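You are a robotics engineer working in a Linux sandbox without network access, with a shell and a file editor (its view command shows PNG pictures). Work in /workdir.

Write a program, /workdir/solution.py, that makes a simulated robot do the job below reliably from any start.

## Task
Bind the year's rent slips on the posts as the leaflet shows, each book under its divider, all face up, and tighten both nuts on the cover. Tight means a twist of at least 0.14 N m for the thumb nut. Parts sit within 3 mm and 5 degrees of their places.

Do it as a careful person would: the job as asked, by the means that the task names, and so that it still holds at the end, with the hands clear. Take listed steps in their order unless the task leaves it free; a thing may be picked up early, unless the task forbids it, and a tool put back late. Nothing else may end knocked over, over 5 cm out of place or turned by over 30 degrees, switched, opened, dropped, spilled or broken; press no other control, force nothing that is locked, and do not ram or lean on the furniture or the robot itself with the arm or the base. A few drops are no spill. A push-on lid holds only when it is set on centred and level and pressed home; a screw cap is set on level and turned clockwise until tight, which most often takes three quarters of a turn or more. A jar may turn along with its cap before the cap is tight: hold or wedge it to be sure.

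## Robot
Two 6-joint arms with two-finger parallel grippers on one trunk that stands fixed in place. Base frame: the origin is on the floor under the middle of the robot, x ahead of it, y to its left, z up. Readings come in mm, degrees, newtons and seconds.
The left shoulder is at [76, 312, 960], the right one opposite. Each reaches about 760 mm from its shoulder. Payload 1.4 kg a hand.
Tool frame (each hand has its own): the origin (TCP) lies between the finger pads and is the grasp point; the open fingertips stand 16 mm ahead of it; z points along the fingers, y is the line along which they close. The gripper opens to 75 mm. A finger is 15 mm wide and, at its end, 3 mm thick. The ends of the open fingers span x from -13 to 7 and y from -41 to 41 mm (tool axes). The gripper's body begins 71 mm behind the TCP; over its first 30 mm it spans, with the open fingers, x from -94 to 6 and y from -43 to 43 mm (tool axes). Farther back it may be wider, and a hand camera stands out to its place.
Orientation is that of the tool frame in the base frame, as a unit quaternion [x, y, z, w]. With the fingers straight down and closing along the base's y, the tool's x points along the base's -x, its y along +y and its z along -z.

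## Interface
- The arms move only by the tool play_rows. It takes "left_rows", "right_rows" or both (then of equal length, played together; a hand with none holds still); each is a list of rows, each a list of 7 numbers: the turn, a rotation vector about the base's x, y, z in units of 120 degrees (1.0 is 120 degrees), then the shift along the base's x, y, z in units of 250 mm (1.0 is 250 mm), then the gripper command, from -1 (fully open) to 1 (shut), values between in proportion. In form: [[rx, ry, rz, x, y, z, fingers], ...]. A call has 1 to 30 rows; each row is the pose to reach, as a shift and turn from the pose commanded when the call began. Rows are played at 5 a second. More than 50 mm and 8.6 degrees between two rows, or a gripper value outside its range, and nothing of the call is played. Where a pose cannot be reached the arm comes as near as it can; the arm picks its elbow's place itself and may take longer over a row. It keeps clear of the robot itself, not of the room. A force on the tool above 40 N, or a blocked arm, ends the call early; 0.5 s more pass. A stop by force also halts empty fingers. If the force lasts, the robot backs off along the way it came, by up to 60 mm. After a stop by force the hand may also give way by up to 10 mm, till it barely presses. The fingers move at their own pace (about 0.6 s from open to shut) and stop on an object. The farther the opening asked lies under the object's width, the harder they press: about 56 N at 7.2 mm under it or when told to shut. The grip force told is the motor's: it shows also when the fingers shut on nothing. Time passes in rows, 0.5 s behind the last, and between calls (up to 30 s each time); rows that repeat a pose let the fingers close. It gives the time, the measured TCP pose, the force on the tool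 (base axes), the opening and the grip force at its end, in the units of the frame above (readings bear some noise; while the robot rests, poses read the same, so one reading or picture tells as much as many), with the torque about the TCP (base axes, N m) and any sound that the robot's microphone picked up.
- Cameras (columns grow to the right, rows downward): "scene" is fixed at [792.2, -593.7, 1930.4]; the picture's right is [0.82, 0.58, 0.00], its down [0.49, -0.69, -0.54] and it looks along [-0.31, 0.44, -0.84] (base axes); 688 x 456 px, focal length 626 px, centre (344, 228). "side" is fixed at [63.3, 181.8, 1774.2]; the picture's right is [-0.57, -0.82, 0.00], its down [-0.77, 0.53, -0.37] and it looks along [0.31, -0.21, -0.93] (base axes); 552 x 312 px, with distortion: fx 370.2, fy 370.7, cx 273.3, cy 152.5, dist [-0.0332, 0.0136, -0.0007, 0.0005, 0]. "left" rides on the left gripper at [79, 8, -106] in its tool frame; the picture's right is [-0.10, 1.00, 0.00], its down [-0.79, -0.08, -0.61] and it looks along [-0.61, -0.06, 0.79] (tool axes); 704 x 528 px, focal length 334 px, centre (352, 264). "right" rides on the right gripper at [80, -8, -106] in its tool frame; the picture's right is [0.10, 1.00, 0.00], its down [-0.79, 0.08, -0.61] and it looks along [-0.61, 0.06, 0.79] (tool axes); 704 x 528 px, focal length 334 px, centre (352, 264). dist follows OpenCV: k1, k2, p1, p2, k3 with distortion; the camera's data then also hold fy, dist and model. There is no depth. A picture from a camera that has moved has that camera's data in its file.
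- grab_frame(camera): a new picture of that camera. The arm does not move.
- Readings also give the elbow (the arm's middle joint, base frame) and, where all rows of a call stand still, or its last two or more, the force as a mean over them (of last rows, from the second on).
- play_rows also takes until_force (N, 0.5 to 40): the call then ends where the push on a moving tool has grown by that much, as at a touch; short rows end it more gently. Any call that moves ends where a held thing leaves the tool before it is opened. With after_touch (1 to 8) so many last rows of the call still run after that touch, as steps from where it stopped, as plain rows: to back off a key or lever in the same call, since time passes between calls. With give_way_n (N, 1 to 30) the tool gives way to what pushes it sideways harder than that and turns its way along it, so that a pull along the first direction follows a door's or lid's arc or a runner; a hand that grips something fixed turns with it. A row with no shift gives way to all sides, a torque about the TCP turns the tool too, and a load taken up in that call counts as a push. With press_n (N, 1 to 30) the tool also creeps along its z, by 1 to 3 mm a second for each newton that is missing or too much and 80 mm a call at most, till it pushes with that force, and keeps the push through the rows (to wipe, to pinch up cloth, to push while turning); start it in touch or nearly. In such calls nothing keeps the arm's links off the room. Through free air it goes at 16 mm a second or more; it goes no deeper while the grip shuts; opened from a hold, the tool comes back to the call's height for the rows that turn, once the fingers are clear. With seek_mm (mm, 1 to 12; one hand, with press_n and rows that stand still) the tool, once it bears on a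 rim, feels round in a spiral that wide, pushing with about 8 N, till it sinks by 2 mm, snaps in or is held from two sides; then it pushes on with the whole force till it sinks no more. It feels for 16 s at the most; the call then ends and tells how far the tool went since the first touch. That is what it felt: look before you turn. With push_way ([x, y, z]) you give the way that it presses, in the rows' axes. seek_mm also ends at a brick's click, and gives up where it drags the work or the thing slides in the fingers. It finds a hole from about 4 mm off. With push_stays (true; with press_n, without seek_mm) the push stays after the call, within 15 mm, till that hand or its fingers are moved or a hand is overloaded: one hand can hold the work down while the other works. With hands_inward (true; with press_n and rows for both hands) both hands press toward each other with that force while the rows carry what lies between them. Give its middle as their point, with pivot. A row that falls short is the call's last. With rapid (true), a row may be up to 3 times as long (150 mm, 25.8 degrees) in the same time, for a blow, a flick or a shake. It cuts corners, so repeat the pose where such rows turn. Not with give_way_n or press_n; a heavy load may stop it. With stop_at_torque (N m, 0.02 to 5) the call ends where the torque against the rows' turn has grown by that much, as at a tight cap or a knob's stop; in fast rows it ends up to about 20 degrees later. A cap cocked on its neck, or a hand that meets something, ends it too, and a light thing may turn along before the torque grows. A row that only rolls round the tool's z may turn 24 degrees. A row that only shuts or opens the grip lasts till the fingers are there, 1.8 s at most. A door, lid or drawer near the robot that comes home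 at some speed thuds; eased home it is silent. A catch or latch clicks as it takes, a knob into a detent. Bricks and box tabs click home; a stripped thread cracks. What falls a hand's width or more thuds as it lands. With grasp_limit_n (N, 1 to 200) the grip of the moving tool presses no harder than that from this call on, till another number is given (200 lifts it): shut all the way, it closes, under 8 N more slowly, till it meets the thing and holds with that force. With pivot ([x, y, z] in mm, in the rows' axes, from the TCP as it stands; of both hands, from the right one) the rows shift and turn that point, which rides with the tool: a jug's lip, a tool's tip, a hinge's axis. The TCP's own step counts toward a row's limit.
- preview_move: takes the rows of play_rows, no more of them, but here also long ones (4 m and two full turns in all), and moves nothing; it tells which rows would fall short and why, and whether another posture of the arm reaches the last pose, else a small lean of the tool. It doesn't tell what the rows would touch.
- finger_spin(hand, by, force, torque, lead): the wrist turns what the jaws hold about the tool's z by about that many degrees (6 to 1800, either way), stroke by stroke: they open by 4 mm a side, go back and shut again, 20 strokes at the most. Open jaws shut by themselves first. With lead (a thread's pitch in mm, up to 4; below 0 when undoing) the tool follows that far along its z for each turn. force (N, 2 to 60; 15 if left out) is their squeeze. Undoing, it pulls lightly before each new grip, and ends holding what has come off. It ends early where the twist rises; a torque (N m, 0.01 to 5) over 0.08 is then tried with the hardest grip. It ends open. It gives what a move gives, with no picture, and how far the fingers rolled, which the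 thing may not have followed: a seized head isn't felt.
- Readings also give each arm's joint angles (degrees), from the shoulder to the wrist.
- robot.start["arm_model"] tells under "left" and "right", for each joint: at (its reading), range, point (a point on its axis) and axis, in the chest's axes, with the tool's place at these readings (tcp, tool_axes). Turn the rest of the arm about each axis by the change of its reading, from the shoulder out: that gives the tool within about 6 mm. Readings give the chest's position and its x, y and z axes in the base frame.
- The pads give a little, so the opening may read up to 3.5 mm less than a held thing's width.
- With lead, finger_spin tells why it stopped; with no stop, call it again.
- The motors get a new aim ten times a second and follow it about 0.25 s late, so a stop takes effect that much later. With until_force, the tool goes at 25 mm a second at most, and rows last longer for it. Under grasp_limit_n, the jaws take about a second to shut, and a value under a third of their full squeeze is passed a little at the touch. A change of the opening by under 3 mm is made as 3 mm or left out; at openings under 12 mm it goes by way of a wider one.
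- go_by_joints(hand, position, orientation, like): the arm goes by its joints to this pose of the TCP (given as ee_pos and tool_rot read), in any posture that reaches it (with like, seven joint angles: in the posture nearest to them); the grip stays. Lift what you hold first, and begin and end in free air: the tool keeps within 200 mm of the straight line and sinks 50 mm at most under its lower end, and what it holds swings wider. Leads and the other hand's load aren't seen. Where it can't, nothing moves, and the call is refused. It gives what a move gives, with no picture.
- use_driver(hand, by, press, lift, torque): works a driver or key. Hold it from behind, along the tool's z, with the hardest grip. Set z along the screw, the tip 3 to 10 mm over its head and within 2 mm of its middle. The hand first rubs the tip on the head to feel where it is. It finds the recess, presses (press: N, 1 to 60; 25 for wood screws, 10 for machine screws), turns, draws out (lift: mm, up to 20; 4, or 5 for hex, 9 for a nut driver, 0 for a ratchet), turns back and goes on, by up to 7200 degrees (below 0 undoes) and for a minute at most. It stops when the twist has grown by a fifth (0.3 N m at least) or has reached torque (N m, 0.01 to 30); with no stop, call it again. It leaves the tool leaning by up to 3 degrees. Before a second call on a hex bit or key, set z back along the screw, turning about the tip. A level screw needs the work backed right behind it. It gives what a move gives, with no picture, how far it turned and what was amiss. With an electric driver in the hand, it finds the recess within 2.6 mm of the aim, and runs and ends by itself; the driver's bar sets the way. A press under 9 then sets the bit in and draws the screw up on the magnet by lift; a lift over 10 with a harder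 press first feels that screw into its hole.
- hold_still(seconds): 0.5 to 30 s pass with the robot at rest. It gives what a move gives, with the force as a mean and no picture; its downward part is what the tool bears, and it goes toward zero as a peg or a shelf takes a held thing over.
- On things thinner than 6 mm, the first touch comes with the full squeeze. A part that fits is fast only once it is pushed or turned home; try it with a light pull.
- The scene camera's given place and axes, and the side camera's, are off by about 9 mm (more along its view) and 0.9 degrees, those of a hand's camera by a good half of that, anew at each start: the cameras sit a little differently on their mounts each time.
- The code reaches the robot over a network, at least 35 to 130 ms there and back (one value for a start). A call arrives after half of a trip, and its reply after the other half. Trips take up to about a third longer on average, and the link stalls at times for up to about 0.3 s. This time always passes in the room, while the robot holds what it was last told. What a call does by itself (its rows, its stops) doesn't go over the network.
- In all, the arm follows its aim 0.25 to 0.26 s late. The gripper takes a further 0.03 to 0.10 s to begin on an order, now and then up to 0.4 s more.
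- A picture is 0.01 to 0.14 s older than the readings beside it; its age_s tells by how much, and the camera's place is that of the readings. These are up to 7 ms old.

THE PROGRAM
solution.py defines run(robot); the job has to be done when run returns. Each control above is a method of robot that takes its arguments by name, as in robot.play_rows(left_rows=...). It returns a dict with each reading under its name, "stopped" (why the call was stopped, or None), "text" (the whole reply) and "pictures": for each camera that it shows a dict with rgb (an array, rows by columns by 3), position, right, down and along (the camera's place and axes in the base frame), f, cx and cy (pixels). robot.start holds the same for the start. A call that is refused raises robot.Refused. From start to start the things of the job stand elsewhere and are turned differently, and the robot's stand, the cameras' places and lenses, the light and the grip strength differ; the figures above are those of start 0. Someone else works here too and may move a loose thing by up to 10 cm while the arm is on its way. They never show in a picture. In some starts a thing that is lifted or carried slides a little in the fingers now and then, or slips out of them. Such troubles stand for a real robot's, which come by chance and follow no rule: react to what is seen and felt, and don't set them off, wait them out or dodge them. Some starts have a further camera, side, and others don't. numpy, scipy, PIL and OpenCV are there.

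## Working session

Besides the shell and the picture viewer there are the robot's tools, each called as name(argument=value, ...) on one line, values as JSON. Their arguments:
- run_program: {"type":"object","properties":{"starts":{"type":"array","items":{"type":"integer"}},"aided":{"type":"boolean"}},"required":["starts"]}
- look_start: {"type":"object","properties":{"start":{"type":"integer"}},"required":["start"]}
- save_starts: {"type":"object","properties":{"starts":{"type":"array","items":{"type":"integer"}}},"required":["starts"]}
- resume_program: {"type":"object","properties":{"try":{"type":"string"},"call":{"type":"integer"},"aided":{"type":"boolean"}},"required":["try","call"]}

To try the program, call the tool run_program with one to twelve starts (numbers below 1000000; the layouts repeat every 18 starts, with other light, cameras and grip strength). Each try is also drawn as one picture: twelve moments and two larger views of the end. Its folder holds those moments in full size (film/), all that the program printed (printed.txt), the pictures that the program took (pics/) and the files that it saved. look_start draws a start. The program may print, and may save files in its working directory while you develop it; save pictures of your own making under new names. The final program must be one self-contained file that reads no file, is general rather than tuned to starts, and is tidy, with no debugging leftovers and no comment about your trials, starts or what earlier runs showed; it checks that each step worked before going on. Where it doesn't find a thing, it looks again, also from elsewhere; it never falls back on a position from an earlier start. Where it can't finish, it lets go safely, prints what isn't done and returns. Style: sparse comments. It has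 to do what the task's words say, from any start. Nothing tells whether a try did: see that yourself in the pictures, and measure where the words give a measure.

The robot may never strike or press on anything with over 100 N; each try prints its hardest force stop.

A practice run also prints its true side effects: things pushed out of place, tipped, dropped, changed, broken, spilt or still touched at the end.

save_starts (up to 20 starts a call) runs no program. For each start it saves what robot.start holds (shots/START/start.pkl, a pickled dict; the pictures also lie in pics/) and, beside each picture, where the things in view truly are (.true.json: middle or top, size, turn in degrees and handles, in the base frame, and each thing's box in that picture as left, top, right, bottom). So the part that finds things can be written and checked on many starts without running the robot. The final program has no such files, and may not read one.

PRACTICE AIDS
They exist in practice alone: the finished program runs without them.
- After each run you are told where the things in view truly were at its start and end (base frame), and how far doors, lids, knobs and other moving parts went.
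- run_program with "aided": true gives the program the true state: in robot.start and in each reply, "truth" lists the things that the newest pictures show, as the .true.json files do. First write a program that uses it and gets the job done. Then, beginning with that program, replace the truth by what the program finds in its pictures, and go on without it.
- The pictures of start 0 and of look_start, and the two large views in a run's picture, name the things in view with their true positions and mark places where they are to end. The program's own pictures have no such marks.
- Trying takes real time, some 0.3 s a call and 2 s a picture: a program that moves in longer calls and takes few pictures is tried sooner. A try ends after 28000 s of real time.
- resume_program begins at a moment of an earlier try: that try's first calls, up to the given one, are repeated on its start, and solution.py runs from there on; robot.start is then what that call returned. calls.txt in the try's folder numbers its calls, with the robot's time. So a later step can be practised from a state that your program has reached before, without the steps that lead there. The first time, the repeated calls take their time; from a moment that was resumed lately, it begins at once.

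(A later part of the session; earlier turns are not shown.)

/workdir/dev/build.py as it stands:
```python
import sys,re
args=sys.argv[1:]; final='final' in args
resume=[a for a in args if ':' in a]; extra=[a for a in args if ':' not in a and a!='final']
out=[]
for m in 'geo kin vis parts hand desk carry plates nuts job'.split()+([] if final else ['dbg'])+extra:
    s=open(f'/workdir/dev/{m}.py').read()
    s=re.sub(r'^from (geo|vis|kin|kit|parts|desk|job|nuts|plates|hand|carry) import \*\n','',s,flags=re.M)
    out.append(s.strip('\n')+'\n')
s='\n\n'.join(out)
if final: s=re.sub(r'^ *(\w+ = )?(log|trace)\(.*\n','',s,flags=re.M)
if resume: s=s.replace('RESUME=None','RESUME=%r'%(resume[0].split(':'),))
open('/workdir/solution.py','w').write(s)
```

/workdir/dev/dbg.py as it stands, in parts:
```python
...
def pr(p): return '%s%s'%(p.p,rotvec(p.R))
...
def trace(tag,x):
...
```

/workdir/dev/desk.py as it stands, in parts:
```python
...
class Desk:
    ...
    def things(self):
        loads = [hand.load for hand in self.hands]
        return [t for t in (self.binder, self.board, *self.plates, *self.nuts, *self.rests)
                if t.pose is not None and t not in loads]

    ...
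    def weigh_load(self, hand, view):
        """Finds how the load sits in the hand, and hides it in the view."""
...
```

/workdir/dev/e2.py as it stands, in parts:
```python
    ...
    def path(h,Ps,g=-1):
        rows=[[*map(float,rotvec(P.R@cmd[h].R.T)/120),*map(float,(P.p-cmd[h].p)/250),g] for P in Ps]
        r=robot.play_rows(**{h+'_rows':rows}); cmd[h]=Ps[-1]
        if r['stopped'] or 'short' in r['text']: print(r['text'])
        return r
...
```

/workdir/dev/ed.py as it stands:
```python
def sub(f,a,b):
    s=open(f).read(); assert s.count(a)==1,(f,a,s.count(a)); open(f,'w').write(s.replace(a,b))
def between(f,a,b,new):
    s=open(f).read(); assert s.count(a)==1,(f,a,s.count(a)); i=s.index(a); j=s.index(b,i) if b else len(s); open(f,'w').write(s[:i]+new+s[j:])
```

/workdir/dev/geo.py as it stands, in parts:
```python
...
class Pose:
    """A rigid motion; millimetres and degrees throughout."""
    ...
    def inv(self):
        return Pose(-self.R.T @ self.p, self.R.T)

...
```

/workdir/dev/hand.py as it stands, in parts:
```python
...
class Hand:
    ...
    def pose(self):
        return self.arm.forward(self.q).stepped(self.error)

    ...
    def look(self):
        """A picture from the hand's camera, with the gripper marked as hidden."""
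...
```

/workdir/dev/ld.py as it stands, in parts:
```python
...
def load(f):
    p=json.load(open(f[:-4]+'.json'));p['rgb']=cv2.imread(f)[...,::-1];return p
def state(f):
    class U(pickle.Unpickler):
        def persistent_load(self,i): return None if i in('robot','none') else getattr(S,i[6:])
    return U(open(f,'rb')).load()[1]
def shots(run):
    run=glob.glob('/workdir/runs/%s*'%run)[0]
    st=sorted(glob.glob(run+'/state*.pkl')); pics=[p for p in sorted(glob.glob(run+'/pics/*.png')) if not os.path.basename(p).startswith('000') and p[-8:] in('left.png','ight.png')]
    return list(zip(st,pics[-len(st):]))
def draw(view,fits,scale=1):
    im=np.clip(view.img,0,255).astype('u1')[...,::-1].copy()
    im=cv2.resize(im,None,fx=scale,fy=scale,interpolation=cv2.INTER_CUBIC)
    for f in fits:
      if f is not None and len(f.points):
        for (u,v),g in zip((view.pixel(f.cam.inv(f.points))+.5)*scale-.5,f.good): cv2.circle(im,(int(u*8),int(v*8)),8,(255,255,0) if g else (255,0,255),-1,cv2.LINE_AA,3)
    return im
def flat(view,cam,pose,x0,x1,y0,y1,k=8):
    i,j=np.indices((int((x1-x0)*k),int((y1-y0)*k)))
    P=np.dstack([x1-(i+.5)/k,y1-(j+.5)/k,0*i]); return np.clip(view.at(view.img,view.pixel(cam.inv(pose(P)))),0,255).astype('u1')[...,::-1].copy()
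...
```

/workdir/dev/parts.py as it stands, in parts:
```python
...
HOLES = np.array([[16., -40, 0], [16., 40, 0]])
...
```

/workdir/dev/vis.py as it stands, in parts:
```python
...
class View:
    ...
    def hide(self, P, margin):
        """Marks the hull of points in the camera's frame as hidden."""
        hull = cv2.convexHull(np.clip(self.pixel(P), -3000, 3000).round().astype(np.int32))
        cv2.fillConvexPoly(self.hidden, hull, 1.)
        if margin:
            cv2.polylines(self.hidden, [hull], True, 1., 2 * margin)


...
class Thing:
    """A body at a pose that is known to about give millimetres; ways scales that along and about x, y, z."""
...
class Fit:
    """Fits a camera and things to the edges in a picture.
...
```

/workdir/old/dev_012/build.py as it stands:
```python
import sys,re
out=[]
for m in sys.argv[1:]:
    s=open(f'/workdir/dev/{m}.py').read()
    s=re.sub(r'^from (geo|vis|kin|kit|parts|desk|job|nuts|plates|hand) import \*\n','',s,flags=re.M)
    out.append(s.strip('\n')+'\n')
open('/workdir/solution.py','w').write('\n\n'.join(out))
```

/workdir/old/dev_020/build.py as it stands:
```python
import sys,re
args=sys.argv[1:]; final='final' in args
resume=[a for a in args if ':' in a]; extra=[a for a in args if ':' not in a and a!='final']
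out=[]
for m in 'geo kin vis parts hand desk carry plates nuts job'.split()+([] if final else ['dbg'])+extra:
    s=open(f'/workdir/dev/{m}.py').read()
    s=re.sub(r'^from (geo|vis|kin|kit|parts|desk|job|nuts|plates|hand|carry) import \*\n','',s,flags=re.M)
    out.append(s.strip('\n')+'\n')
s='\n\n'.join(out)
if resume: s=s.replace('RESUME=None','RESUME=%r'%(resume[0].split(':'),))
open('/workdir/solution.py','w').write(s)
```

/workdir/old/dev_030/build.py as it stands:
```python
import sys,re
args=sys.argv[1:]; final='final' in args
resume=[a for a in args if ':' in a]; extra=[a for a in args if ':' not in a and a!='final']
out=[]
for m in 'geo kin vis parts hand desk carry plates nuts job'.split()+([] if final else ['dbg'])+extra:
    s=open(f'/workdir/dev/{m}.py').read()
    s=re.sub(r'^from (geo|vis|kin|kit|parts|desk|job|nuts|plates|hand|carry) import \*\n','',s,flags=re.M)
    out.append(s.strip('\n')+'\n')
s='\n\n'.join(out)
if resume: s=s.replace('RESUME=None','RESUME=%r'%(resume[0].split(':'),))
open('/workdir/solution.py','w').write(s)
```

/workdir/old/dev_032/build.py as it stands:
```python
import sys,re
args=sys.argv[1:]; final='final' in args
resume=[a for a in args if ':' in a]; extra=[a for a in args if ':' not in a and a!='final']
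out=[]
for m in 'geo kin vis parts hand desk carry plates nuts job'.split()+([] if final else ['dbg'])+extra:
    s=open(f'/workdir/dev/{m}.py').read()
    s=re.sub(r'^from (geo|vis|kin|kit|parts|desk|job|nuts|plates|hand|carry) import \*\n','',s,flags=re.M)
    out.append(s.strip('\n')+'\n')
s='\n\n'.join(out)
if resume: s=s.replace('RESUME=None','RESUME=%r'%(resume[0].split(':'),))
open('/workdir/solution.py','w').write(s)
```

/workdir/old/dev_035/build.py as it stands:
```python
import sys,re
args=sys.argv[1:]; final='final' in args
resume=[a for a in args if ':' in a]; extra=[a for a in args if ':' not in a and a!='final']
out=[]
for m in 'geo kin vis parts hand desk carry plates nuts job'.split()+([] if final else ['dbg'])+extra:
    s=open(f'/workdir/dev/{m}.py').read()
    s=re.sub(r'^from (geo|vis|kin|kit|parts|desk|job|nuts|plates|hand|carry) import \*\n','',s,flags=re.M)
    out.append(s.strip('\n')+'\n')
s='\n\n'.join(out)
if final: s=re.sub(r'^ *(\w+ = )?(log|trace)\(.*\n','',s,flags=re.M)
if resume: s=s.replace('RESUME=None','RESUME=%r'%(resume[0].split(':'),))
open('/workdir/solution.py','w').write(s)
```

```bash
cd /workdir && python3 dev/build.py && cat runs/038_start10/log.txt | cut -c1-200 | head -90; ls runs/038_start10 | head -20
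```

```text
221 cover 84.77 left [-1.2 19.1  5.9][ 122.4 -113.2   24.9] [ 380.7   79.2  758. ]
224   see n=394 sh=0.88 err=[-1.3 -1.9 -0.2  0.1  0.1 -0.2] 
224 over cover (180 1.00) [-0.4  0.   0. ]
226   see n=257 sh=0.84 err=[-0.9 -1.5  0.3  0.4 -0.3  0.1] 
226 over cover (180 1.00) [-0.3  0.8  0. ]
228   see n=228 sh=0.89 err=[ 1.  -1.5  0.1  0.2 -0.2 -0.2] 
228 pick cover [-2.   1.7] 0.25 True (161 0.98)
231   see n=89 sh=0.71 err=[-1.5 -1.4 -0.4  0.7 -0.5  0.1] held 0.92 [ 17.8   0.9  13.3][-120.   114.8  -24.7]
233   see n=223 sh=0.97 err=[-0.1 -0.1  0.   0.2 -0.1  0. ] held 0.99 [ 17.7   0.9  13.3][-119.9  114.8  -24.3]
235   see n=108 sh=0.73 err=[-0.4  0.6 -0.6  0.2 -0.4 -0. ] held 0.96 [ 17.8   0.9  13.2][-119.8  114.8  -24.4]
238 cover 30.79 right [-0.  -5.6  6.7][-116.4  116.4   20.5] None
241   see n=519 sh=0.97 err=[-0.1 -2.5 -1.9 -0.5 -0.2 -0. ] 
241 over cover (180 1.00) [ 0.5  0.8 -0.3]
243   see n=452 sh=0.94 err=[-0.9 -2.3 -1.7 -0.6 -0.2  0.3] 
243 over cover (180 1.00) [ 0.2  0.5 -0.1]
245   see n=308 sh=0.94 err=[-1.2 -2.4 -1.5 -0.7 -0.3  0.3] 
245 pick cover [ 1.2  1. ] -1.27 False (173 0.98)
248   see n=248 sh=0.89 err=[-1.9 -2.  -3.3 -0.6 -0.1  0.4] held 0.96 [-3.9 -0.   7.1][ 116.5 -116.4  -20.7]
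250   see n=369 sh=0.98 err=[-1.6  1.2  0.  -0.3 -0.1  0.2] held 1.00 [-4.1 -0.   7.2][ 116.6 -116.5  -20.7]
252   see n=360 sh=0.91 err=[ 0.  -1.5  0.1 -0.2 -0.1 -0.1] held 0.94 [-4.9  0.2 13.5][ 115.5 -116.5  -20.6]
252 z 5 [ 2.4 -0.7 -0.3  1.8 -0.7 -1.3] [-0.7  1.   0.4]
254   see n=369 sh=0.92 err=[ 0.2 -1.8  0.2 -0.3 -0.1 -0.1] held 0.95 [-4.9  0.2 13.5][ 115.4 -116.4  -20.7]
254 z 5 [-1.6 -0.6 -0.1 -1.3 -0.6 -0.5] [-0.3 -0.2 -0.2]
256   see n=372 sh=0.92 err=[ 0.3 -1.5  0.1 -0.3 -0.1 -0.1] held 0.95 [-4.9  0.2 13.5][ 115.4 -116.4  -20.7]
256 z 5 [-0.8  1.   0.3 -1.1  1.   0.2] [-0.1  0.2  0.2]
258   see n=373 sh=0.93 err=[ 0.2 -1.8 -0.1 -0.3 -0.1 -0.1] held 0.95 [-4.9  0.2 13.5][ 115.4 -116.4  -20.7]
258 z 5 [ 0.6 -1.4  2.8  0.5 -1.4  2.7] [-0.  -0.2  0. ]
260   see n=371 sh=0.92 err=[ 0.1 -1.7 -0.  -0.3 -0.1 -0.1] held 0.95 [-4.9  0.2 13.5][ 115.4 -116.4  -20.7]
260 z 5 [-1.2 -1.2  4.  -0.9 -1.2  3.7] [-0.3  0.1 -0.2]
262   see n=378 sh=0.93 err=[ 0.2 -1.6  0.  -0.2 -0.1 -0.1] held 0.95 [-4.9  0.2 13.5][ 115.4 -116.4  -20.7]
262 z 5 [ 0.7  1.2  4.3  0.6  1.2  4.5] [ 0.1 -0.   0. ]
264   see n=376 sh=0.92 err=[ 0.  -1.8 -0.  -0.3 -0.1 -0.1] held 0.93 [-4.9  0.2 13.5][ 115.4 -116.4  -20.7]
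264 z 5 [-0.3  0.7  5.5 -0.5  0.7  5.9] [ 0.3 -0.3  0.1]
266   see n=363 sh=0.91 err=[ 0.2 -1.7  0.7 -0.3 -0.1 -0.1] held 0.95 [-5.1  0.2 13.7][ 114.7 -115.8  -21.8]
266 z -8 [ 1.2  1.3 -0.3  1.   1.3 -1.4] [-0.8 -0.7  0.1]
267 rub [ 1.9 -1.8  5.9] [8.0, 5.0, 1.6]
268 rub [ 2.2  0.7  4.8] [-0.6, -0.8, 0.8]
269 rub [ 1.9  1.7  5.2] [4.9, 2.2, 0.8]
270 rub [ 3.2 -1.4  4.5] [-2.2, -1.3, 0.8]
271 rub [ 2.3  2.1  4.8] [-3.0, -2.3, 1.4]
274   see n=380 sh=0.93 err=[ 0.  -1.7  0.1 -0.3 -0.1 -0.1] held 0.95 [-5.2  0.2 13.6][ 114.7 -115.8  -21.9]
274 z 5 [ 0.5  0.3  6.2  0.4  0.3  4.5] [-1.2  0.1  0.1]
276   see n=361 sh=0.92 err=[ 0.1 -2.   0.2 -0.3 -0.1 -0.1] held 0.95 [-5.1  0.2 13.5][ 114.9 -115.9  -21.7]
276 z -8 [ 1.9  0.9 -0.5  1.8  0.9 -1.6] [-0.8 -0.2  0.1]
277 rub [ 0.4 -0.2  5.3] [3.7, 2.0, 1.3]
278 rub [ 2.9 -2.2  4. ] [-6.2, -3.5, 1.4]
279 rub [ 1.6  1.   3.8] [-1.7, -2.9, 4.0]
280 rub [ 3.5 -1.5  4. ] [3.6, 2.8, 5.3]
281 rub [ 2.   1.1  4.9] [-5.8, -4.0, 1.7]
284   see n=379 sh=0.93 err=[-0.1 -1.8  0.  -0.3 -0.1 -0.1] held 0.95 [-5.2  0.2 13.5][ 114.8 -115.9  -21.8]
284 z 5 [-0.6 -0.7  4.8 -0.3 -0.7  4.7] [-0.1  0.  -0.2]
286   see n=352 sh=0.89 err=[ 0.2 -1.9  0.5 -0.3 -0.1 -0.1] held 0.95 [-5.4  0.2 13.6][ 114.3 -115.5  -22.8]
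286 z -7 [ 1.5  0.1 -0.1  1.8  0.1 -1.2] [-0.8 -0.7 -0.2]
287 rub [ 0.8 -0.2  5.2] [5.0, 2.4, 2.2]
288 rub [ 2.9 -1.8  3.4] [-9.3, -5.5, 2.3]
289 rub [ 1.4  2.   3.6] [-5.0, -3.8, 3.4]
290 rub [ 2.7 -0.6  4.8] [4.1, 2.8, 1.7]
291 rub [ 2.9  2.9  3.6] [-5.3, -4.8, 1.3]
294   see n=380 sh=0.92 err=[ 0.1 -1.8 -0.2 -0.3 -0.1 -0.1] held 0.95 [-5.5  0.2 13.4][ 114.2 -115.5  -23.5]
294 z 5 [ 0.2 -0.3  5.9  0.2 -0.3  4.1] [-1.3 -0.4  0. ]
296   see n=360 sh=0.90 err=[ 0.3 -1.6  0.5 -0.2 -0.1 -0.1] held 0.95 [-5.4  0.2 13.4][ 114.2 -115.5  -23.3]
296 z -8 [ 0.2 -0.4  0.2  0.1 -0.4 -1.4] [-1.1 -0.5  0.1]
297 rub [ 0.5  0.6  3.7] [3.5, 0.6, 5.2]
298 rub [ 1.8 -2.   4.5] [3.0, 1.6, 4.0]
299 rub [ 2.5  1.1  4. ] [-9.6, -6.5, 1.6]
300 rub [ 3.2  2.2  4.9] [6.2, 2.9, 1.8]
301 rub [ 4.2 -0.7  4.1] [-5.9, -3.0, 1.6]
304   see n=369 sh=0.91 err=[-0.  -1.6  0.1 -0.3 -0.1 -0.1] held 0.95 [-5.5  0.2 13.4][ 114.1 -115.5  -23.6]
304 z 5 [ 1.1 -0.6  6.1  1.1 -0.6  5.3] [-0.6 -0.4  0. ]
306   see n=359 sh=0.90 err=[ 0.2 -1.9  0.5 -0.3 -0.1 -0.1] held 0.91 [-5.6  0.3 13.5][ 113.9 -115.4  -23.8]
306 z -8 [ 2.6  0.3 -0.4  2.6  0.3 -1.4] [-0.7 -0.6  0. ]
307 rub [ 1.1  0.3  5.4] [4.8, 2.5, 1.9]
308 rub [ 3.5 -1.8  4.2] [-5.3, -1.3, 1.6]
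309 rub [ 2.4  1.5  4.5] [-1.3, -1.9, 2.0]
310 rub [ 4.  -1.3  5. ] [4.7, 3.1, 1.6]
311 rub [ 3.3  2.1  4.1] [-6.2, -5.1, 2.1]
314   see n=387 sh=0.92 err=[-0.2 -1.5  0.  -0.3 -0.1 -0.1] held 0.92 [-5.7  0.3 13.5][ 113.7 -115.1  -24.2]
314 z 5 [-0.6  0.8  6.4 -0.7  0.8  5.3] [-0.8 -0.1  0.1]
316   see n=363 sh=0.89 err=[ 0.2 -2.   0.3 -0.3 -0.1 -0.1] held 0.92 [-5.7  0.3 13.5][ 113.6 -115.1  -24.4]
316 z -8 [ 0.6  1.4 -0.4  0.5  1.4 -1.5] [-0.8 -0.5  0.1]
317 rub [ 1.6 -2.5  4.9] [3.6, 2.5, 2.0]
318 rub [ 1.6  1.7  4.2] [-3.7, -2.1, 0.8]
319 rub [ 1.7  1.5  4.7] [4.9, 2.2, 0.2]
320 rub [ 3.9 -1.   4.1] [-1.4, -0.4, 0.9]
321 rub [ 2.   2.1  4.1] [-2.1, -3.2, 1.8]
324   see n=384 sh=0.92 err=[-0.1 -1.8  0.3 -0.3 -0.1 -0.1] held 0.92 [-5.8  0.3 13.5][ 113.4 -114.9  -24.7]
324 z 5 [-0.7 -0.1  5.5 -0.7 -0.1  4.7] [-0.6 -0.2  0. ]
326   see n=364 sh=0.89 err=[ 0.1 -1.9  0.6 -0.3 -0.1 -0.1] held 0.92 [-5.8  0.3 13.5][ 113.3 -114.8  -24.9]
326 z -7 [-0.6 -0.3 -0.5 -0.6 -0.3 -1.6] [-0.8 -0.2  0. ]
327 rub [ 3.1  0.8  4.6] [-5.3, -3.1, 2.6]
at438.pkl
calls.txt
d224.jpg
d226.jpg
d228.jpg
d231.jpg
d233.jpg
d235.jpg
d241.jpg
d243.jpg
d245.jpg
d248.jpg
d250.jpg
d252.jpg
d254.jpg
d256.jpg
d258.jpg
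d260.jpg
d262.jpg
d264.jpg
```

```bash
cd /workdir && cat > dev/t37.py <<'E'
from ld import *
import time
run=sys.argv[1]; want=[int(x) for x in sys.argv[2].split(',')]
sh=shots(run); prev=None; ims=[]
for s,p in sh:
    n=int(s[-7:-4])
    if n in want:
        d=state(s); h=d.working; dp=state(prev); h.held=dp.working.held
        class R:
            def grab_frame(self,camera): return {'pictures':{camera:load(p)}}
        h.robot=R(); v=h.look()
        print(n,h.load.name,pr(h.held))
        best=None
        for off in ([0,0,0],[0,4,0],[0,-4,0],[0,0,-4],[0,4,-4],[0,-4,-4]):
          for reaches in ((3,2,2),(7,3,2),(14,7,3,2),(24,12,6,3,2)):
            t=Thing('l',h.load.body,h.pose@h.held@Pose(off)); t0=time.time()
            f=Fit(v,h.camera,[t],(3,3,3,5,5,3),reaches=reaches)
            print('   ',off,reaches,f.count,len(f.good),'%.2f'%f.share,pr(h.held.inv@h.pose.inv@f.poses[t]),'%.2fs'%(time.time()-t0))
            if best is None or f.count>best.count: best=f
        ims.append(draw(v,[best],2))
    prev=s
cv2.imwrite('/workdir/pics/a.png',np.vstack(ims))
E
cd dev && python3 t37.py 038 252,264
```

```text
252 cover [-4.07 -0.    7.18][ 116.58 -116.51  -20.75]
    [0, 0, 0] (3, 2, 2) 138 147 0.94 [-0.21  2.96 -5.65][-0.55  0.5   0.62] 0.01s
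    [0, 0, 0] (7, 3, 2) 147 147 1.00 [-0.03 -0.25 -5.09][ 0.16  0.16  0.37] 0.01s
    [0, 0, 0] (14, 7, 3, 2) 147 147 1.00 [-0.02 -0.25 -5.1 ][ 0.16  0.17  0.37] 0.01s
    [0, 0, 0] (24, 12, 6, 3, 2) 147 147 1.00 [-0.02 -0.25 -5.1 ][ 0.16  0.18  0.37] 0.01s
    [0, 4, 0] (3, 2, 2) 132 147 0.90 [-0.21  2.96 -5.62][-0.55  0.41  0.62] 0.01s
    [0, 4, 0] (7, 3, 2) 117 145 0.81 [-0.24  3.02 -5.59][-0.55  0.23  0.65] 0.01s
    [0, 4, 0] (14, 7, 3, 2) 147 147 1.00 [-0.02 -0.24 -5.1 ][ 0.16  0.18  0.37] 0.01s
    [0, 4, 0] (24, 12, 6, 3, 2) 147 147 1.00 [-0.03 -0.24 -5.1 ][ 0.16  0.18  0.38] 0.01s
    [0, -4, 0] (3, 2, 2) 147 147 1.00 [-0.03 -0.25 -5.09][ 0.16  0.16  0.37] 0.01s
    [0, -4, 0] (7, 3, 2) 147 147 1.00 [-0.03 -0.26 -5.08][ 0.16  0.14  0.37] 0.01s
    [0, -4, 0] (14, 7, 3, 2) 147 147 1.00 [-0.03 -0.25 -5.09][ 0.16  0.15  0.37] 0.01s
    [0, -4, 0] (24, 12, 6, 3, 2) 147 147 1.00 [-0.03 -0.25 -5.09][ 0.16  0.16  0.37] 0.01s
    [0, 0, -4] (3, 2, 2) 147 147 1.00 [-0.03 -0.25 -5.1 ][ 0.16  0.17  0.37] 0.01s
    [0, 0, -4] (7, 3, 2) 147 147 1.00 [-0.03 -0.25 -5.1 ][ 0.16  0.17  0.37] 0.01s
    [0, 0, -4] (14, 7, 3, 2) 147 147 1.00 [-0.03 -0.24 -5.1 ][ 0.16  0.18  0.37] 0.01s
    [0, 0, -4] (24, 12, 6, 3, 2) 147 147 1.00 [-0.03 -0.24 -5.1 ][ 0.16  0.18  0.37] 0.01s
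    [0, 4, -4] (3, 2, 2) 140 147 0.95 [-0.22  2.99 -5.64][-0.56  0.44  0.63] 0.01s
    [0, 4, -4] (7, 3, 2) 140 147 0.95 [-0.2   2.93 -5.65][-0.54  0.54  0.62] 0.01s
    [0, 4, -4] (14, 7, 3, 2) 147 147 1.00 [-0.03 -0.24 -5.1 ][ 0.16  0.19  0.37] 0.01s
    [0, 4, -4] (24, 12, 6, 3, 2) 147 147 1.00 [-0.03 -0.24 -5.1 ][ 0.16  0.19  0.37] 0.01s
    [0, -4, -4] (3, 2, 2) 121 147 0.82 [-0.1   1.13 -5.26][-0.17  0.13  0.48] 0.01s
    [0, -4, -4] (7, 3, 2) 147 147 1.00 [-0.02 -0.25 -5.1 ][ 0.16  0.18  0.37] 0.01s
    [0, -4, -4] (14, 7, 3, 2) 147 147 1.00 [-0.03 -0.25 -5.1 ][ 0.16  0.16  0.37] 0.01s
    [0, -4, -4] (24, 12, 6, 3, 2) 147 147 1.00 [-0.02 -0.25 -5.1 ][ 0.16  0.17  0.37] 0.01s
264 cover [-4.93  0.18 13.52][ 115.39 -116.39  -20.67]
    [0, 0, 0] (3, 2, 2) 138 148 0.93 [ 0. -0.  0.][-0.01 -0.02 -0.  ] 0.01s
    [0, 0, 0] (7, 3, 2) 146 147 0.99 [ 0.13 -3.16  0.49][ 0.69 -0.35 -0.23] 0.01s
    [0, 0, 0] (14, 7, 3, 2) 146 147 0.99 [ 0.13 -3.16  0.5 ][ 0.69 -0.37 -0.23] 0.01s
    [0, 0, 0] (24, 12, 6, 3, 2) 146 147 0.99 [ 0.13 -3.16  0.5 ][ 0.69 -0.36 -0.23] 0.01s
    [0, 4, 0] (3, 2, 2) 118 146 0.81 [ 0.05 -1.38  0.27][ 0.29 -0.36 -0.1 ] 0.01s
    [0, 4, 0] (7, 3, 2) 139 147 0.95 [-0.   -0.03 -0.  ][ 0.   -0.02  0.  ] 0.01s
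    [0, 4, 0] (14, 7, 3, 2) 139 147 0.95 [-0.   -0.03 -0.  ][ 0.   -0.02  0.  ] 0.01s
    [0, 4, 0] (24, 12, 6, 3, 2) 146 147 0.99 [ 0.13 -3.16  0.5 ][ 0.69 -0.37 -0.23] 0.01s
    [0, -4, 0] (3, 2, 2) 146 147 0.99 [ 0.13 -3.16  0.5 ][ 0.7  -0.36 -0.24] 0.01s
    [0, -4, 0] (7, 3, 2) 146 147 0.99 [ 0.13 -3.17  0.5 ][ 0.69 -0.38 -0.24] 0.01s
    [0, -4, 0] (14, 7, 3, 2) 146 147 0.99 [ 0.13 -3.17  0.5 ][ 0.69 -0.37 -0.24] 0.01s
    [0, -4, 0] (24, 12, 6, 3, 2) 146 147 0.99 [ 0.13 -3.17  0.5 ][ 0.69 -0.37 -0.24] 0.01s
    [0, 0, -4] (3, 2, 2) 146 147 0.99 [ 0.13 -3.16  0.49][ 0.7  -0.35 -0.23] 0.01s
    [0, 0, -4] (7, 3, 2) 146 147 0.99 [ 0.13 -3.15  0.49][ 0.69 -0.35 -0.23] 0.01s
    [0, 0, -4] (14, 7, 3, 2) 146 147 0.99 [ 0.13 -3.16  0.49][ 0.69 -0.36 -0.23] 0.01s
    [0, 0, -4] (24, 12, 6, 3, 2) 146 147 0.99 [ 0.13 -3.16  0.49][ 0.69 -0.36 -0.23] 0.01s
    [0, 4, -4] (3, 2, 2) 140 149 0.94 [ 0.    0.01 -0.01][-0.01  0.01  0.  ] 0.01s
    [0, 4, -4] (7, 3, 2) 146 147 0.99 [ 0.12 -3.16  0.49][ 0.69 -0.36 -0.23] 0.01s
    [0, 4, -4] (14, 7, 3, 2) 146 147 0.99 [ 0.12 -3.15  0.49][ 0.69 -0.36 -0.23] 0.01s
    [0, 4, -4] (24, 12, 6, 3, 2) 146 147 0.99 [ 0.12 -3.15  0.49][ 0.69 -0.35 -0.23] 0.01s
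    [0, -4, -4] (3, 2, 2) 143 147 0.97 [ 0.12 -3.2   0.52][ 0.68 -0.43 -0.23] 0.01s
    [0, -4, -4] (7, 3, 2) 146 147 0.99 [ 0.13 -3.16  0.5 ][ 0.69 -0.37 -0.23] 0.01s
    [0, -4, -4] (14, 7, 3, 2) 146 147 0.99 [ 0.13 -3.16  0.5 ][ 0.69 -0.37 -0.23] 0.01s
    [0, -4, -4] (24, 12, 6, 3, 2) 146 147 0.99 [ 0.13 -3.16  0.5 ][ 0.69 -0.37 -0.23] 0.01s
```

```bash
cd /workdir && python3 - <<'E'
import sys; sys.path.insert(0,'dev')
from ed import *
between('dev/desk.py','''        load = Thing('load', hand.load.body, hand.pose @ hand.held)''','''        view.hide((hand.mount.inv''','''        plate = hand.load in self.plates
        give = (3, 3, 3, 5, 5, 3) if plate else (1.5, 1.5, .5, .7, .7, 0)
        fits = []
        for along in (0, -3, 3) if plate else (0,):
            load = Thing('load', hand.load.body, hand.pose @ hand.held @ Pose([0, along, 0]))
            for reaches in ((3, 2, 2), (7, 3, 2), (24, 12, 6, 3, 2)):
                if not fits or fits[-1].share < (1 if plate else .85):
                    fits.append(Fit(view, hand.camera, [load], give, reaches=reaches))
        fit = max(fits, key=lambda f: f.count)
        trace('inhand', fit)
        if fit.share > .5:
            hand.held = hand.pose.inv @ fit.poses[fit.things[0]]
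''')
E
python3 dev/build.py; cat > dev/t38.py <<'E'
from ld import *
for run in sorted(sum([glob.glob('/workdir/runs/%s*'%a) for a in sys.argv[1:]],[])):
  run=run.split('/')[-1]; prev=None; N=0
  for s,p in shots(run):
    n=int(s[-7:-4]); d=state(s); h=d.working
    if h is not None and h.load in d.plates and prev is not None and prev.working is not None and prev.working.load is not None:
        old=h.held; h.held=prev.working.held
        class R:
            def grab_frame(self,camera): return {'pictures':{camera:load(p)}}
        h.robot=R(); v=h.look()
        t=Thing('l',h.load.body,h.pose@old); f0=Fit(v,h.camera,[t],0,reaches=(2,))
        d.weigh_load(h,v); f=SEEN['inhand']; N+=1
        e=(old.inv@h.held)(HOLES)-HOLES
        if np.abs(e[:,:2]).max()>.4: print(run,n,h.load.name,'old %d/%d new %d/%d'%(f0.count,len(f0.good),f.count,len(f.good)),e.ravel())
        h.held=old
    prev=d
  print(run,N)
E
cd dev && python3 t38.py 035 036 037 2>&1 | tail -80
```

```text
035_start10 159 blue divider old 86/87 new 88/88 [-0.08 -1.27 -0.37  0.02 -1.27 -0.06]
035_start10 161 blue divider old 85/87 new 88/88 [-0.11 -1.28 -0.36  0.   -1.28 -0.01]
035_start10 163 blue divider old 85/87 new 87/89 [-0.11 -1.31 -0.36 -0.01 -1.31 -0.02]
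035_start10 165 blue divider old 85/87 new 89/89 [-0.12 -1.33 -0.35 -0.   -1.33 -0.  ]
035_start10 169 blue divider old 84/86 new 86/87 [-0.1  -1.58 -0.41  0.02 -1.58 -0.08]
035_start10 171 blue divider old 83/86 new 84/87 [-0.14 -1.6  -0.39  0.01 -1.6  -0.05]
035_start10 173 blue divider old 82/87 new 84/87 [-0.12 -1.59 -0.38  0.01 -1.59 -0.02]
035_start10 212 red divider old 83/87 new 85/89 [-0.08 -1.55 -0.35 -0.01 -1.55  0.1 ]
035_start10 214 red divider old 86/87 new 89/89 [-0.09 -1.56 -0.36 -0.01 -1.56  0.12]
035_start10 216 red divider old 82/87 new 89/89 [ 0.01 -1.98 -0.75  0.09 -1.98 -0.27]
035_start10 218 red divider old 83/87 new 89/89 [-0.01 -1.98 -0.73  0.07 -1.98 -0.25]
035_start10 250 cover old 142/149 new 145/146 [-0.05 -3.48  0.2   0.31 -3.49  1.18]
035_start10 252 cover old 142/149 new 146/146 [-0.04 -3.51  0.18  0.3  -3.52  1.17]
035_start10 254 cover old 141/148 new 146/146 [-0.04 -3.53  0.12  0.31 -3.54  1.14]
035_start10 256 cover old 141/149 new 144/145 [-0.04 -3.68  0.19  0.32 -3.68  1.19]
035_start10 259 cover old 141/149 new 144/145 [-0.03 -3.59  0.13  0.32 -3.59  1.14]
035_start10 261 cover old 142/149 new 145/145 [-0.04 -3.69  0.15  0.32 -3.7   1.16]
035_start10 264 cover old 142/149 new 144/145 [-0.04 -3.68  0.09  0.34 -3.69  1.12]
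035_start10 266 cover old 142/149 new 144/144 [-0.05 -3.84  0.24  0.34 -3.84  1.25]
035_start10 269 cover old 140/149 new 144/144 [-0.04 -3.84  0.22  0.36 -3.85  1.23]
035_start10 271 cover old 138/149 new 140/144 [-0.04 -3.87  0.22  0.35 -3.88  1.21]
035_start10 274 cover old 141/149 new 144/144 [-0.04 -3.83  0.15  0.36 -3.84  1.17]
035_start10 276 cover old 139/148 new 144/144 [-0.06 -3.93  0.18  0.38 -3.94  1.21]
035_start10 279 cover old 135/148 new 144/144 [-0.05 -3.94  0.21  0.39 -3.95  1.24]
035_start10 281 cover old 135/148 new 144/144 [-0.05 -4.04  0.23  0.41 -4.05  1.25]
035_start10 284 cover old 136/148 new 144/144 [-0.05 -4.02  0.15  0.42 -4.03  1.2 ]
035_start10 286 cover old 130/148 new 139/144 [-0.05 -3.98  0.17  0.4  -3.99  1.21]
035_start10 288 cover old 134/148 new 143/143 [-0.05 -4.29  0.27  0.45 -4.29  1.33]
035_start10 291 cover old 132/148 new 141/143 [-0.06 -4.1   0.15  0.42 -4.1   1.2 ]
035_start10 293 cover old 133/148 new 141/143 [-0.05 -4.18  0.21  0.41 -4.19  1.26]
035_start10 295 cover old 132/148 new 144/144 [-0.06 -4.38  0.29  0.43 -4.39  1.34]
035_start10 298 cover old 136/148 new 142/143 [-0.05 -4.28  0.18  0.43 -4.29  1.23]
035_start10 300 cover old 130/146 new 144/144 [-0.06 -4.39  0.19  0.45 -4.39  1.27]
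035_start10 303 cover old 128/146 new 143/145 [-0.05 -4.4   0.24  0.46 -4.41  1.28]
035_start10 305 cover old 128/146 new 143/144 [-0.03 -4.51  0.32  0.46 -4.52  1.33]
035_start10 78
035_start11 52 yellow divider old 85/90 new 88/90 [ 0.01 -0.56 -0.23 -0.01 -0.56  0.01]
035_start11 56 yellow divider old 86/89 new 88/90 [ 0.02 -0.53 -0.23 -0.   -0.53  0.01]
035_start11 60 yellow divider old 79/89 new 84/90 [ 0.03 -0.54 -0.25  0.01 -0.54 -0.03]
035_start11 104 green divider old 80/89 new 82/89 [ 0.03 -0.59 -0.26  0.01 -0.59  0.03]
035_start11 214 red divider old 87/90 new 88/90 [ 0.02  0.8   0.02 -0.03  0.8  -0.33]
035_start11 223 red divider old 81/90 new 84/90 [ 0.06  0.89 -0.18  0.03  0.89 -0.33]
035_start11 63
035_start12 109
035_start14 21 yellow book old 161/170 new 170/171 [ 0.01  0.49 -0.1   0.    0.48 -0.35]
035_start14 23 yellow book old 160/169 new 171/172 [ 0.01  0.4  -0.12  0.    0.4  -0.29]
035_start14 25 yellow book old 160/169 new 167/172 [ 0.02  0.49 -0.13  0.01  0.49 -0.35]
035_start14 33 yellow book old 154/169 new 160/172 [ 0.01  0.56 -0.11 -0.    0.56 -0.4 ]
035_start14 55
036_start14 5
037_start11 21
```

```bash
cd /workdir && awk '($1>=150 && $1<=176)||($1>=203 && $1<=222)' runs/035_start10/log.txt | cut -c1-170; cd dev; sed -i 's/for off in (\[0,0,0\].*/for off in ([0,0,0],[0,3,0],[0,-3,0]):/' t37.py; python3 t37.py 035_start10 159,214
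```

```text
150   see n=768 sh=0.87 err=[-0.2 -1.3  2.  -0.2 -0.2 -0.1] 
150 over blue divider (86 1.00) [-0.6 -0.5 -0.1]
152   see n=374 sh=0.91 err=[ 0.7  1.   1.5 -0.2 -0.1  0. ] 
152 over blue divider (110 0.99) [-0.2  0.1 -0.2]
154   see n=278 sh=0.90 err=[ 0.9  0.3  1.1 -0.2 -0.2  0.1] 
154 pick blue divider [-0.4 -2.4] -0.75 False (118 1.00)
157   see n=314 sh=0.90 err=[ 0.2  0.9  0.8 -0.3 -0.1  0.1] held 1.00 [ 10.2   0.2   3.5][-113.2 -113.8   25.2]
159   see n=368 sh=0.90 err=[ 0.   0.4 -1.2  0.4 -0.   0. ] held 0.99 [ 10.2   0.1   3.6][-113.2 -113.9   25.3]
161   see n=429 sh=0.92 err=[-0.   0.4 -1.1  0.4 -0.1  0. ] held 0.98 [ 10.2   0.1   3.5][-113.2 -113.8   25.2]
161 z 5 [-2.1  0.9  3.3 -2.4  0.9  3.6] [ 0.2  0.3  0.2]
163   see n=424 sh=0.93 err=[ 0.1  0.7 -1.   0.4 -0.1  0. ] held 0.99 [ 10.2   0.1   3.5][-113.2 -113.8   25.2]
163 z 5 [ 0.1  0.7  4.4  0.3  0.7  4.7] [ 0.1  0.2 -0.2]
165   see n=442 sh=0.92 err=[ 0.1  0.6 -1.4  0.4 -0.   0. ] held 0.98 [ 10.2   0.2   3.5][-113.2 -113.8   25.2]
165 z -7 [ 0.1  0.2 -6.   0.3  0.2 -5.7] [ 0.2  0.3 -0.2]
167   see n=485 sh=0.93 err=[-0.1  0.7 -1.1  0.4 -0.1  0.1] held 0.95 [ 9.8  0.1  2.8][-111.9 -112.4   27.4]
167 z -21 [  0.4  -0.1 -15.4   0.5  -0.2 -12.1] [ 2.4 -0.1 -0. ]
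169   see n=497 sh=0.93 err=[ 0.1  0.6 -0.8  0.4 -0.1  0.1] held 0.98 [ 9.7  0.2  2.8][-111.7 -112.1   27.6]
169 z -27 [  0.6  -0.2 -15.9   0.5  -0.3 -12.2] [ 2.7 -0.1  0. ]
171   see n=475 sh=0.92 err=[-0.2  0.7 -2.   0.4 -0.   0. ] held 0.97 [ 9.7  0.1  2.7][-111.6 -112.    27.9]
171 z -14 [  0.7  -0.4 -13.6   0.6  -0.5  -9.3] [ 3.1 -0.2  0.1]
173   see n=439 sh=0.95 err=[ 0.   0.6 -1.3  0.4 -0.1  0. ] held 0.94 [ 9.7  0.1  2.7][-111.5 -112.1   27.9]
173 z -23 [ -0.8   0.2 -23.1  -0.8   0.1 -18.8] [ 3.1 -0.3  0. ]
176   see n=668 sh=0.93 err=[-0.6 -0.1 -1.7  0.4 -0.   0. ] 
176 placed blue divider (85 1.00) [-0.9 -0.1 -0.2][ 0.3 -0.5  0. ] 1.16
176 SAVED t=250
176 red book 22.51 right [ 0.  -2.5  3.4][-122.  -122.   -10.7] None
204   see n=425 sh=0.95 err=[ 0.4 -0.1  0.8 -0.2 -0.2  0.1] 
204 over red divider (119 1.00) [ 0.1 -0.7  0. ]
206   see n=232 sh=0.97 err=[ 0.6  0.4  0.5 -0.2 -0.1  0.1] 
206 pick red divider [ 0.1 -3.1] -0.58 False (116 1.00)
209   see n=351 sh=0.94 err=[ 0.3 -0.4  0.4 -0.2 -0.2  0. ] held 1.00 [-15.9   0.1  13.6][-116.5 -116.2   20.5]
210 AIM [ 0.3  1.3 -1.7  1.   0.4  0.2]
212   see n=416 sh=0.97 err=[-0.7  0.1 -1.   0.4 -0.1  0. ] held 0.95 [-15.9   0.1  13.6][-116.5 -116.3   20.5]
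214   see n=403 sh=0.92 err=[-0.4  0.4 -0.7  0.3 -0.1  0.1] held 0.99 [-15.9   0.1  13.6][-116.5 -116.2   20.4]
214 z 5 [-0.6  0.7  4.9 -0.6  0.7  5.4] [ 0.3  0.2  0. ]
216   see n=372 sh=0.91 err=[-0.2  0.5 -1.1  0.4 -0.1  0. ] held 0.97 [-15.6  -0.   13.3][-116.7 -116.7   21.1]
216 z -7 [-1.   0.7 -8.3 -1.   0.7 -8.1] [ 0.2 -0.5 -0. ]
218   see n=374 sh=0.91 err=[-0.2  0.5 -1.1  0.4 -0.1  0. ] held 0.95 [-15.6  -0.   13.3][-116.7 -116.7   21.1]
218 z -8 [-1.   0.7 -8.3 -0.9  0.7 -8.1] [ 0.2 -0.5 -0. ]
221   see n=578 sh=0.95 err=[-0.8  0.5 -1.8  0.4 -0.   0. ] 
221 placed red divider (117 0.98) [-0.3  0.9 -0.3][-0.2 -0.1 -0. ] 1.17
221 SAVED t=314
221 cover 84.77 left [-1.2 19.1  5.9][ 122.4 -113.2   24.9] [ 380.7   79.2  758. ]
159 blue divider [ 10.21   0.16   3.46][-113.25 -113.85   25.22]
    [0, 0, 0] (3, 2, 2) 86 87 0.99 [-0.05 -0.06 -0.07][ 0.02 -0.03 -0.01] 0.01s
    [0, 0, 0] (7, 3, 2) 86 87 0.99 [-0.05 -0.06 -0.08][ 0.02 -0.03 -0.01] 0.01s
    [0, 0, 0] (14, 7, 3, 2) 86 87 0.99 [-0.05 -0.06 -0.08][ 0.02 -0.03 -0.01] 0.01s
    [0, 0, 0] (24, 12, 6, 3, 2) 86 87 0.99 [-0.05 -0.06 -0.08][ 0.02 -0.03 -0.01] 0.01s
    [0, 3, 0] (3, 2, 2) 88 88 1.00 [-0.09 -1.29 -0.26][ 0.24  0.05 -0.09] 0.01s
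    [0, 3, 0] (7, 3, 2) 86 87 0.99 [-0.05 -0.06 -0.08][ 0.02 -0.03 -0.01] 0.01s
    [0, 3, 0] (14, 7, 3, 2) 86 87 0.99 [-0.05 -0.06 -0.08][ 0.02 -0.03 -0.01] 0.01s
    [0, 3, 0] (24, 12, 6, 3, 2) 86 87 0.99 [-0.05 -0.06 -0.07][ 0.02 -0.04 -0.01] 0.01s
    [0, -3, 0] (3, 2, 2) 71 88 0.81 [-0.14 -3.11 -0.52][ 0.58  0.18 -0.17] 0.00s
    [0, -3, 0] (7, 3, 2) 88 88 1.00 [-0.08 -1.32 -0.26][ 0.25  0.08 -0.09] 0.01s
    [0, -3, 0] (14, 7, 3, 2) 86 87 0.99 [-0.05 -0.07 -0.08][ 0.02 -0.03 -0.01] 0.01s
    [0, -3, 0] (24, 12, 6, 3, 2) 86 87 0.99 [-0.05 -0.07 -0.08][ 0.02 -0.03 -0.01] 0.01s
214 red divider [-15.95   0.07  13.64][-116.53 -116.27   20.5 ]
    [0, 0, 0] (3, 2, 2) 86 87 0.99 [ 0.03  0.04 -0.03][ 0.04  0.13 -0.02] 0.01s
    [0, 0, 0] (7, 3, 2) 86 87 0.99 [ 0.03  0.05 -0.03][ 0.04  0.12 -0.02] 0.01s
    [0, 0, 0] (14, 7, 3, 2) 86 87 0.99 [ 0.03  0.05 -0.03][ 0.04  0.12 -0.02] 0.01s
    [0, 0, 0] (24, 12, 6, 3, 2) 86 87 0.99 [ 0.03  0.05 -0.03][ 0.04  0.12 -0.02] 0.01s
    [0, 3, 0] (3, 2, 2) 86 87 0.99 [ 0.03  0.05 -0.02][ 0.04  0.12 -0.02] 0.00s
    [0, 3, 0] (7, 3, 2) 86 87 0.99 [ 0.03  0.06 -0.02][ 0.05  0.11 -0.02] 0.01s
    [0, 3, 0] (14, 7, 3, 2) 86 87 0.99 [ 0.03  0.05 -0.02][ 0.04  0.12 -0.02] 0.01s
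    [0, 3, 0] (24, 12, 6, 3, 2) 86 87 0.99 [ 0.03  0.05 -0.02][ 0.04  0.12 -0.02] 0.01s
    [0, -3, 0] (3, 2, 2) 89 89 1.00 [-0.02 -1.5  -0.18][ 0.38  0.02 -0.08] 0.01s
    [0, -3, 0] (7, 3, 2) 89 89 1.00 [-0.02 -1.49 -0.18][ 0.38  0.01 -0.07] 0.01s
    [0, -3, 0] (14, 7, 3, 2) 86 87 0.99 [ 0.03  0.04 -0.03][ 0.04  0.12 -0.02] 0.01s
    [0, -3, 0] (24, 12, 6, 3, 2) 86 87 0.99 [ 0.03  0.04 -0.03][ 0.04  0.12 -0.02] 0.01s
```

View /workdir/pics/a.png

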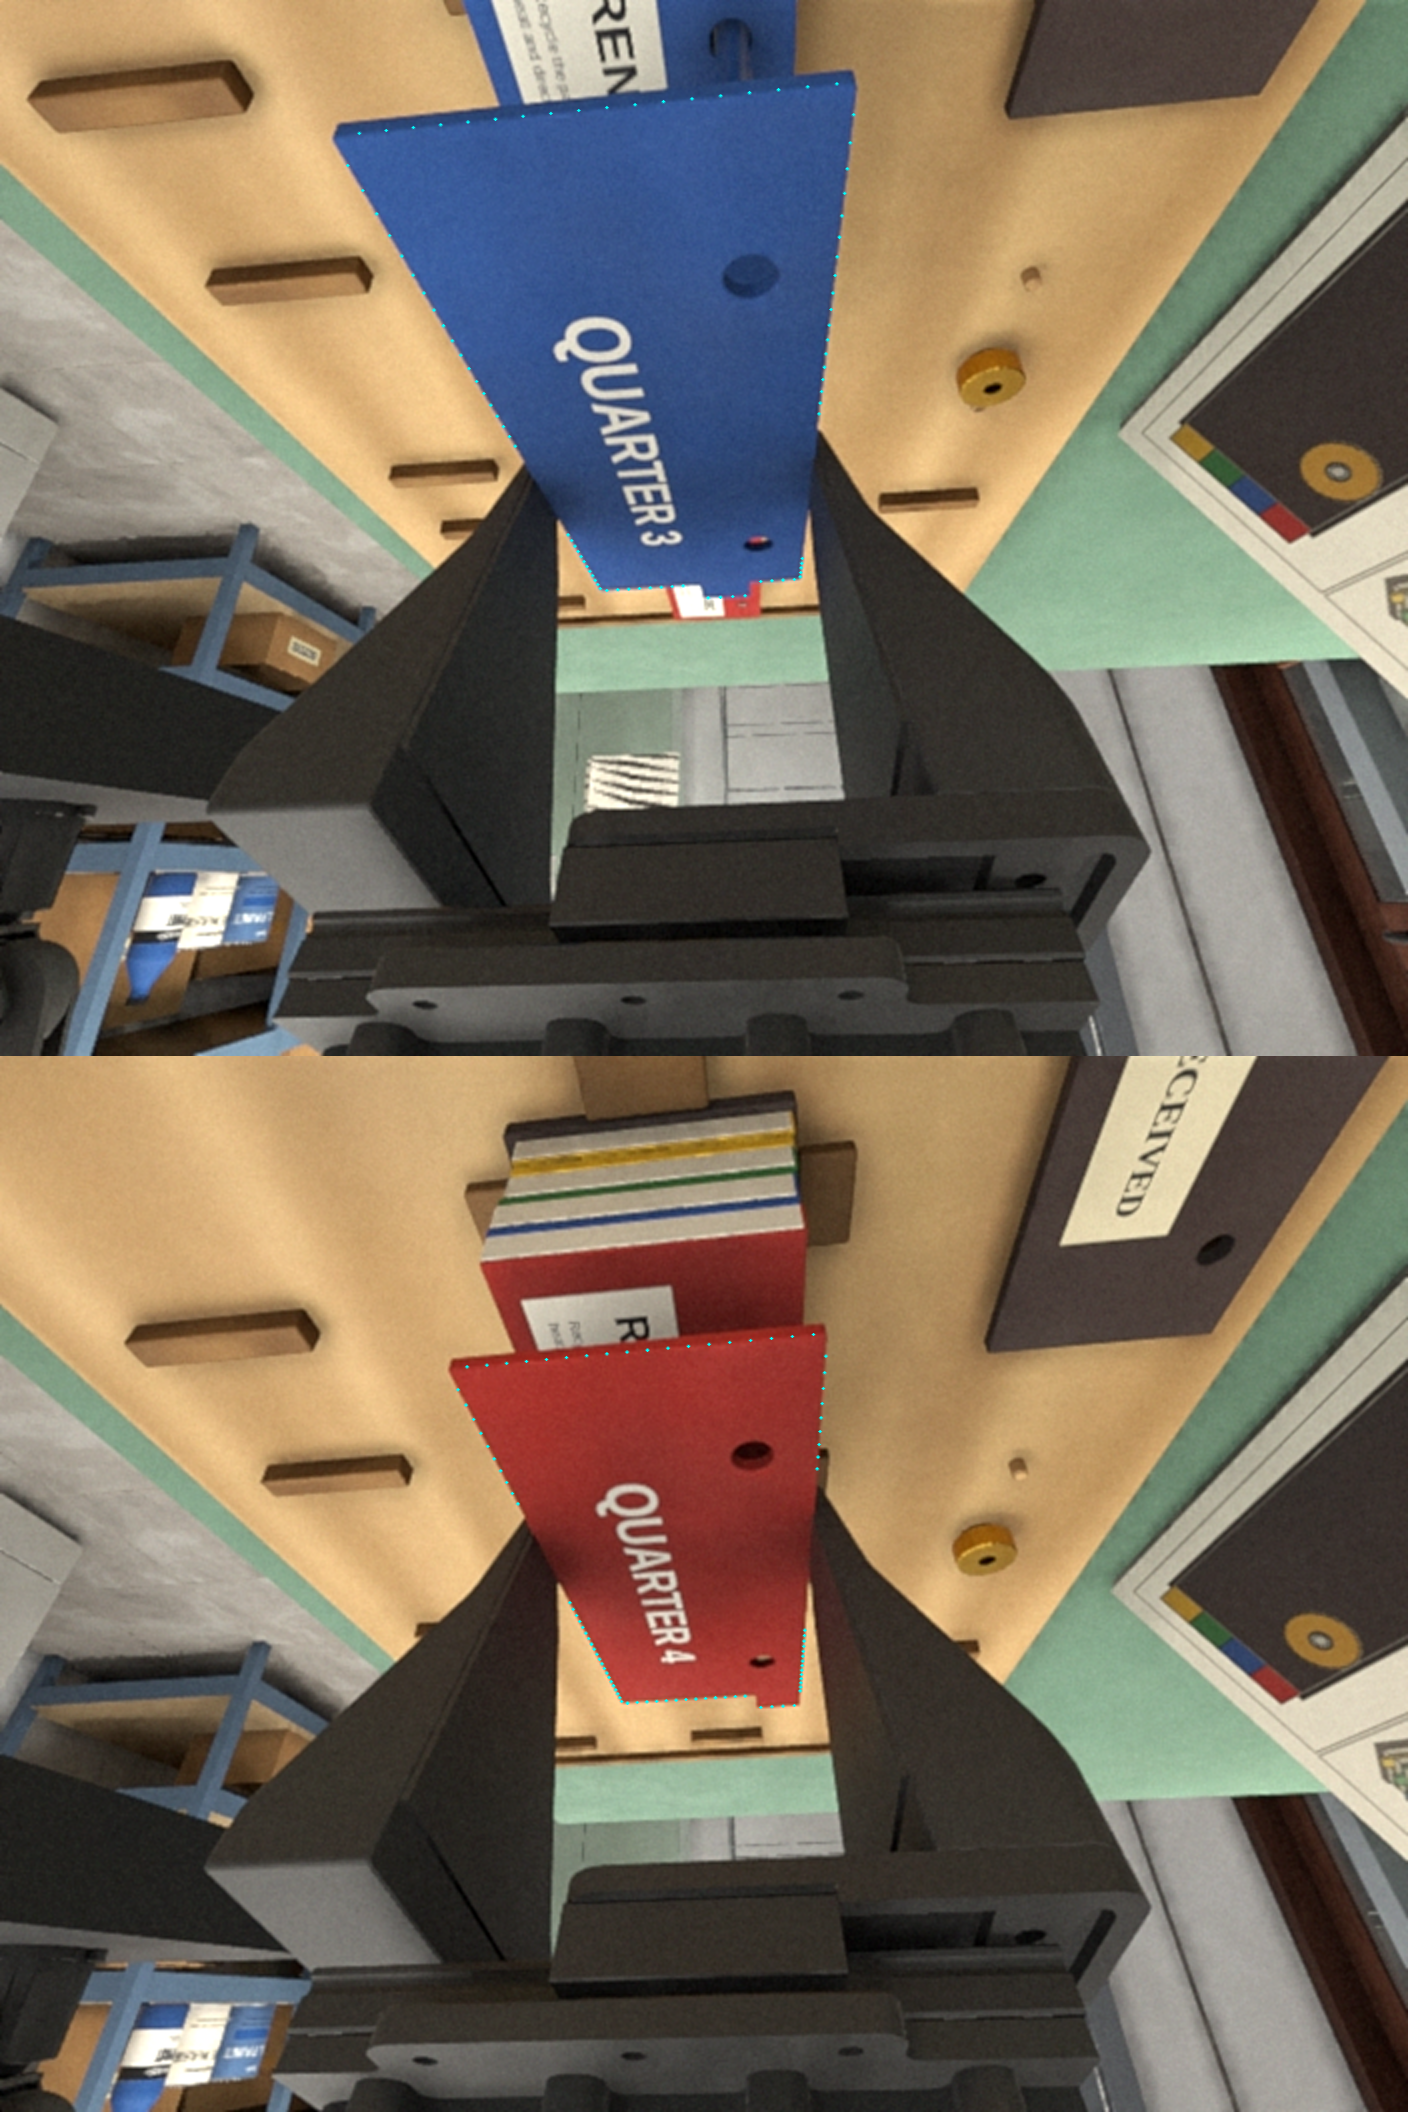

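```bash
cd /workdir/dev && cat > t39.py <<'E'
from ld import *
ims=[]
for run,want in (('035_start10',(23,159,214)),('035_start11',(52,)),('038',(250,))):
  for s,p in shots(run):
    n=int(s[-7:-4])
    if n in want:
        d=state(s); h=d.working
        class R:
            def grab_frame(self,camera): return {'pictures':{camera:load(p)}}
        h.robot=R(); v=h.look(); print(n,h.load.name)
        row=[]
        for y in (-40,40):
            im=flat(v,h.camera,h.pose@h.held,8,24,y-8,y+8,20)
            for r in (3,4,5): cv2.circle(im,(160,160),r*20,(255,255,255),1)
            row.append(im)
        ims.append(np.vstack(row))
cv2.imwrite('/workdir/pics/a.png',np.hstack(ims))
E
python3 t39.py
```

```text
23 yellow book
159 blue divider
214 red divider
52 yellow divider
250 cover
```

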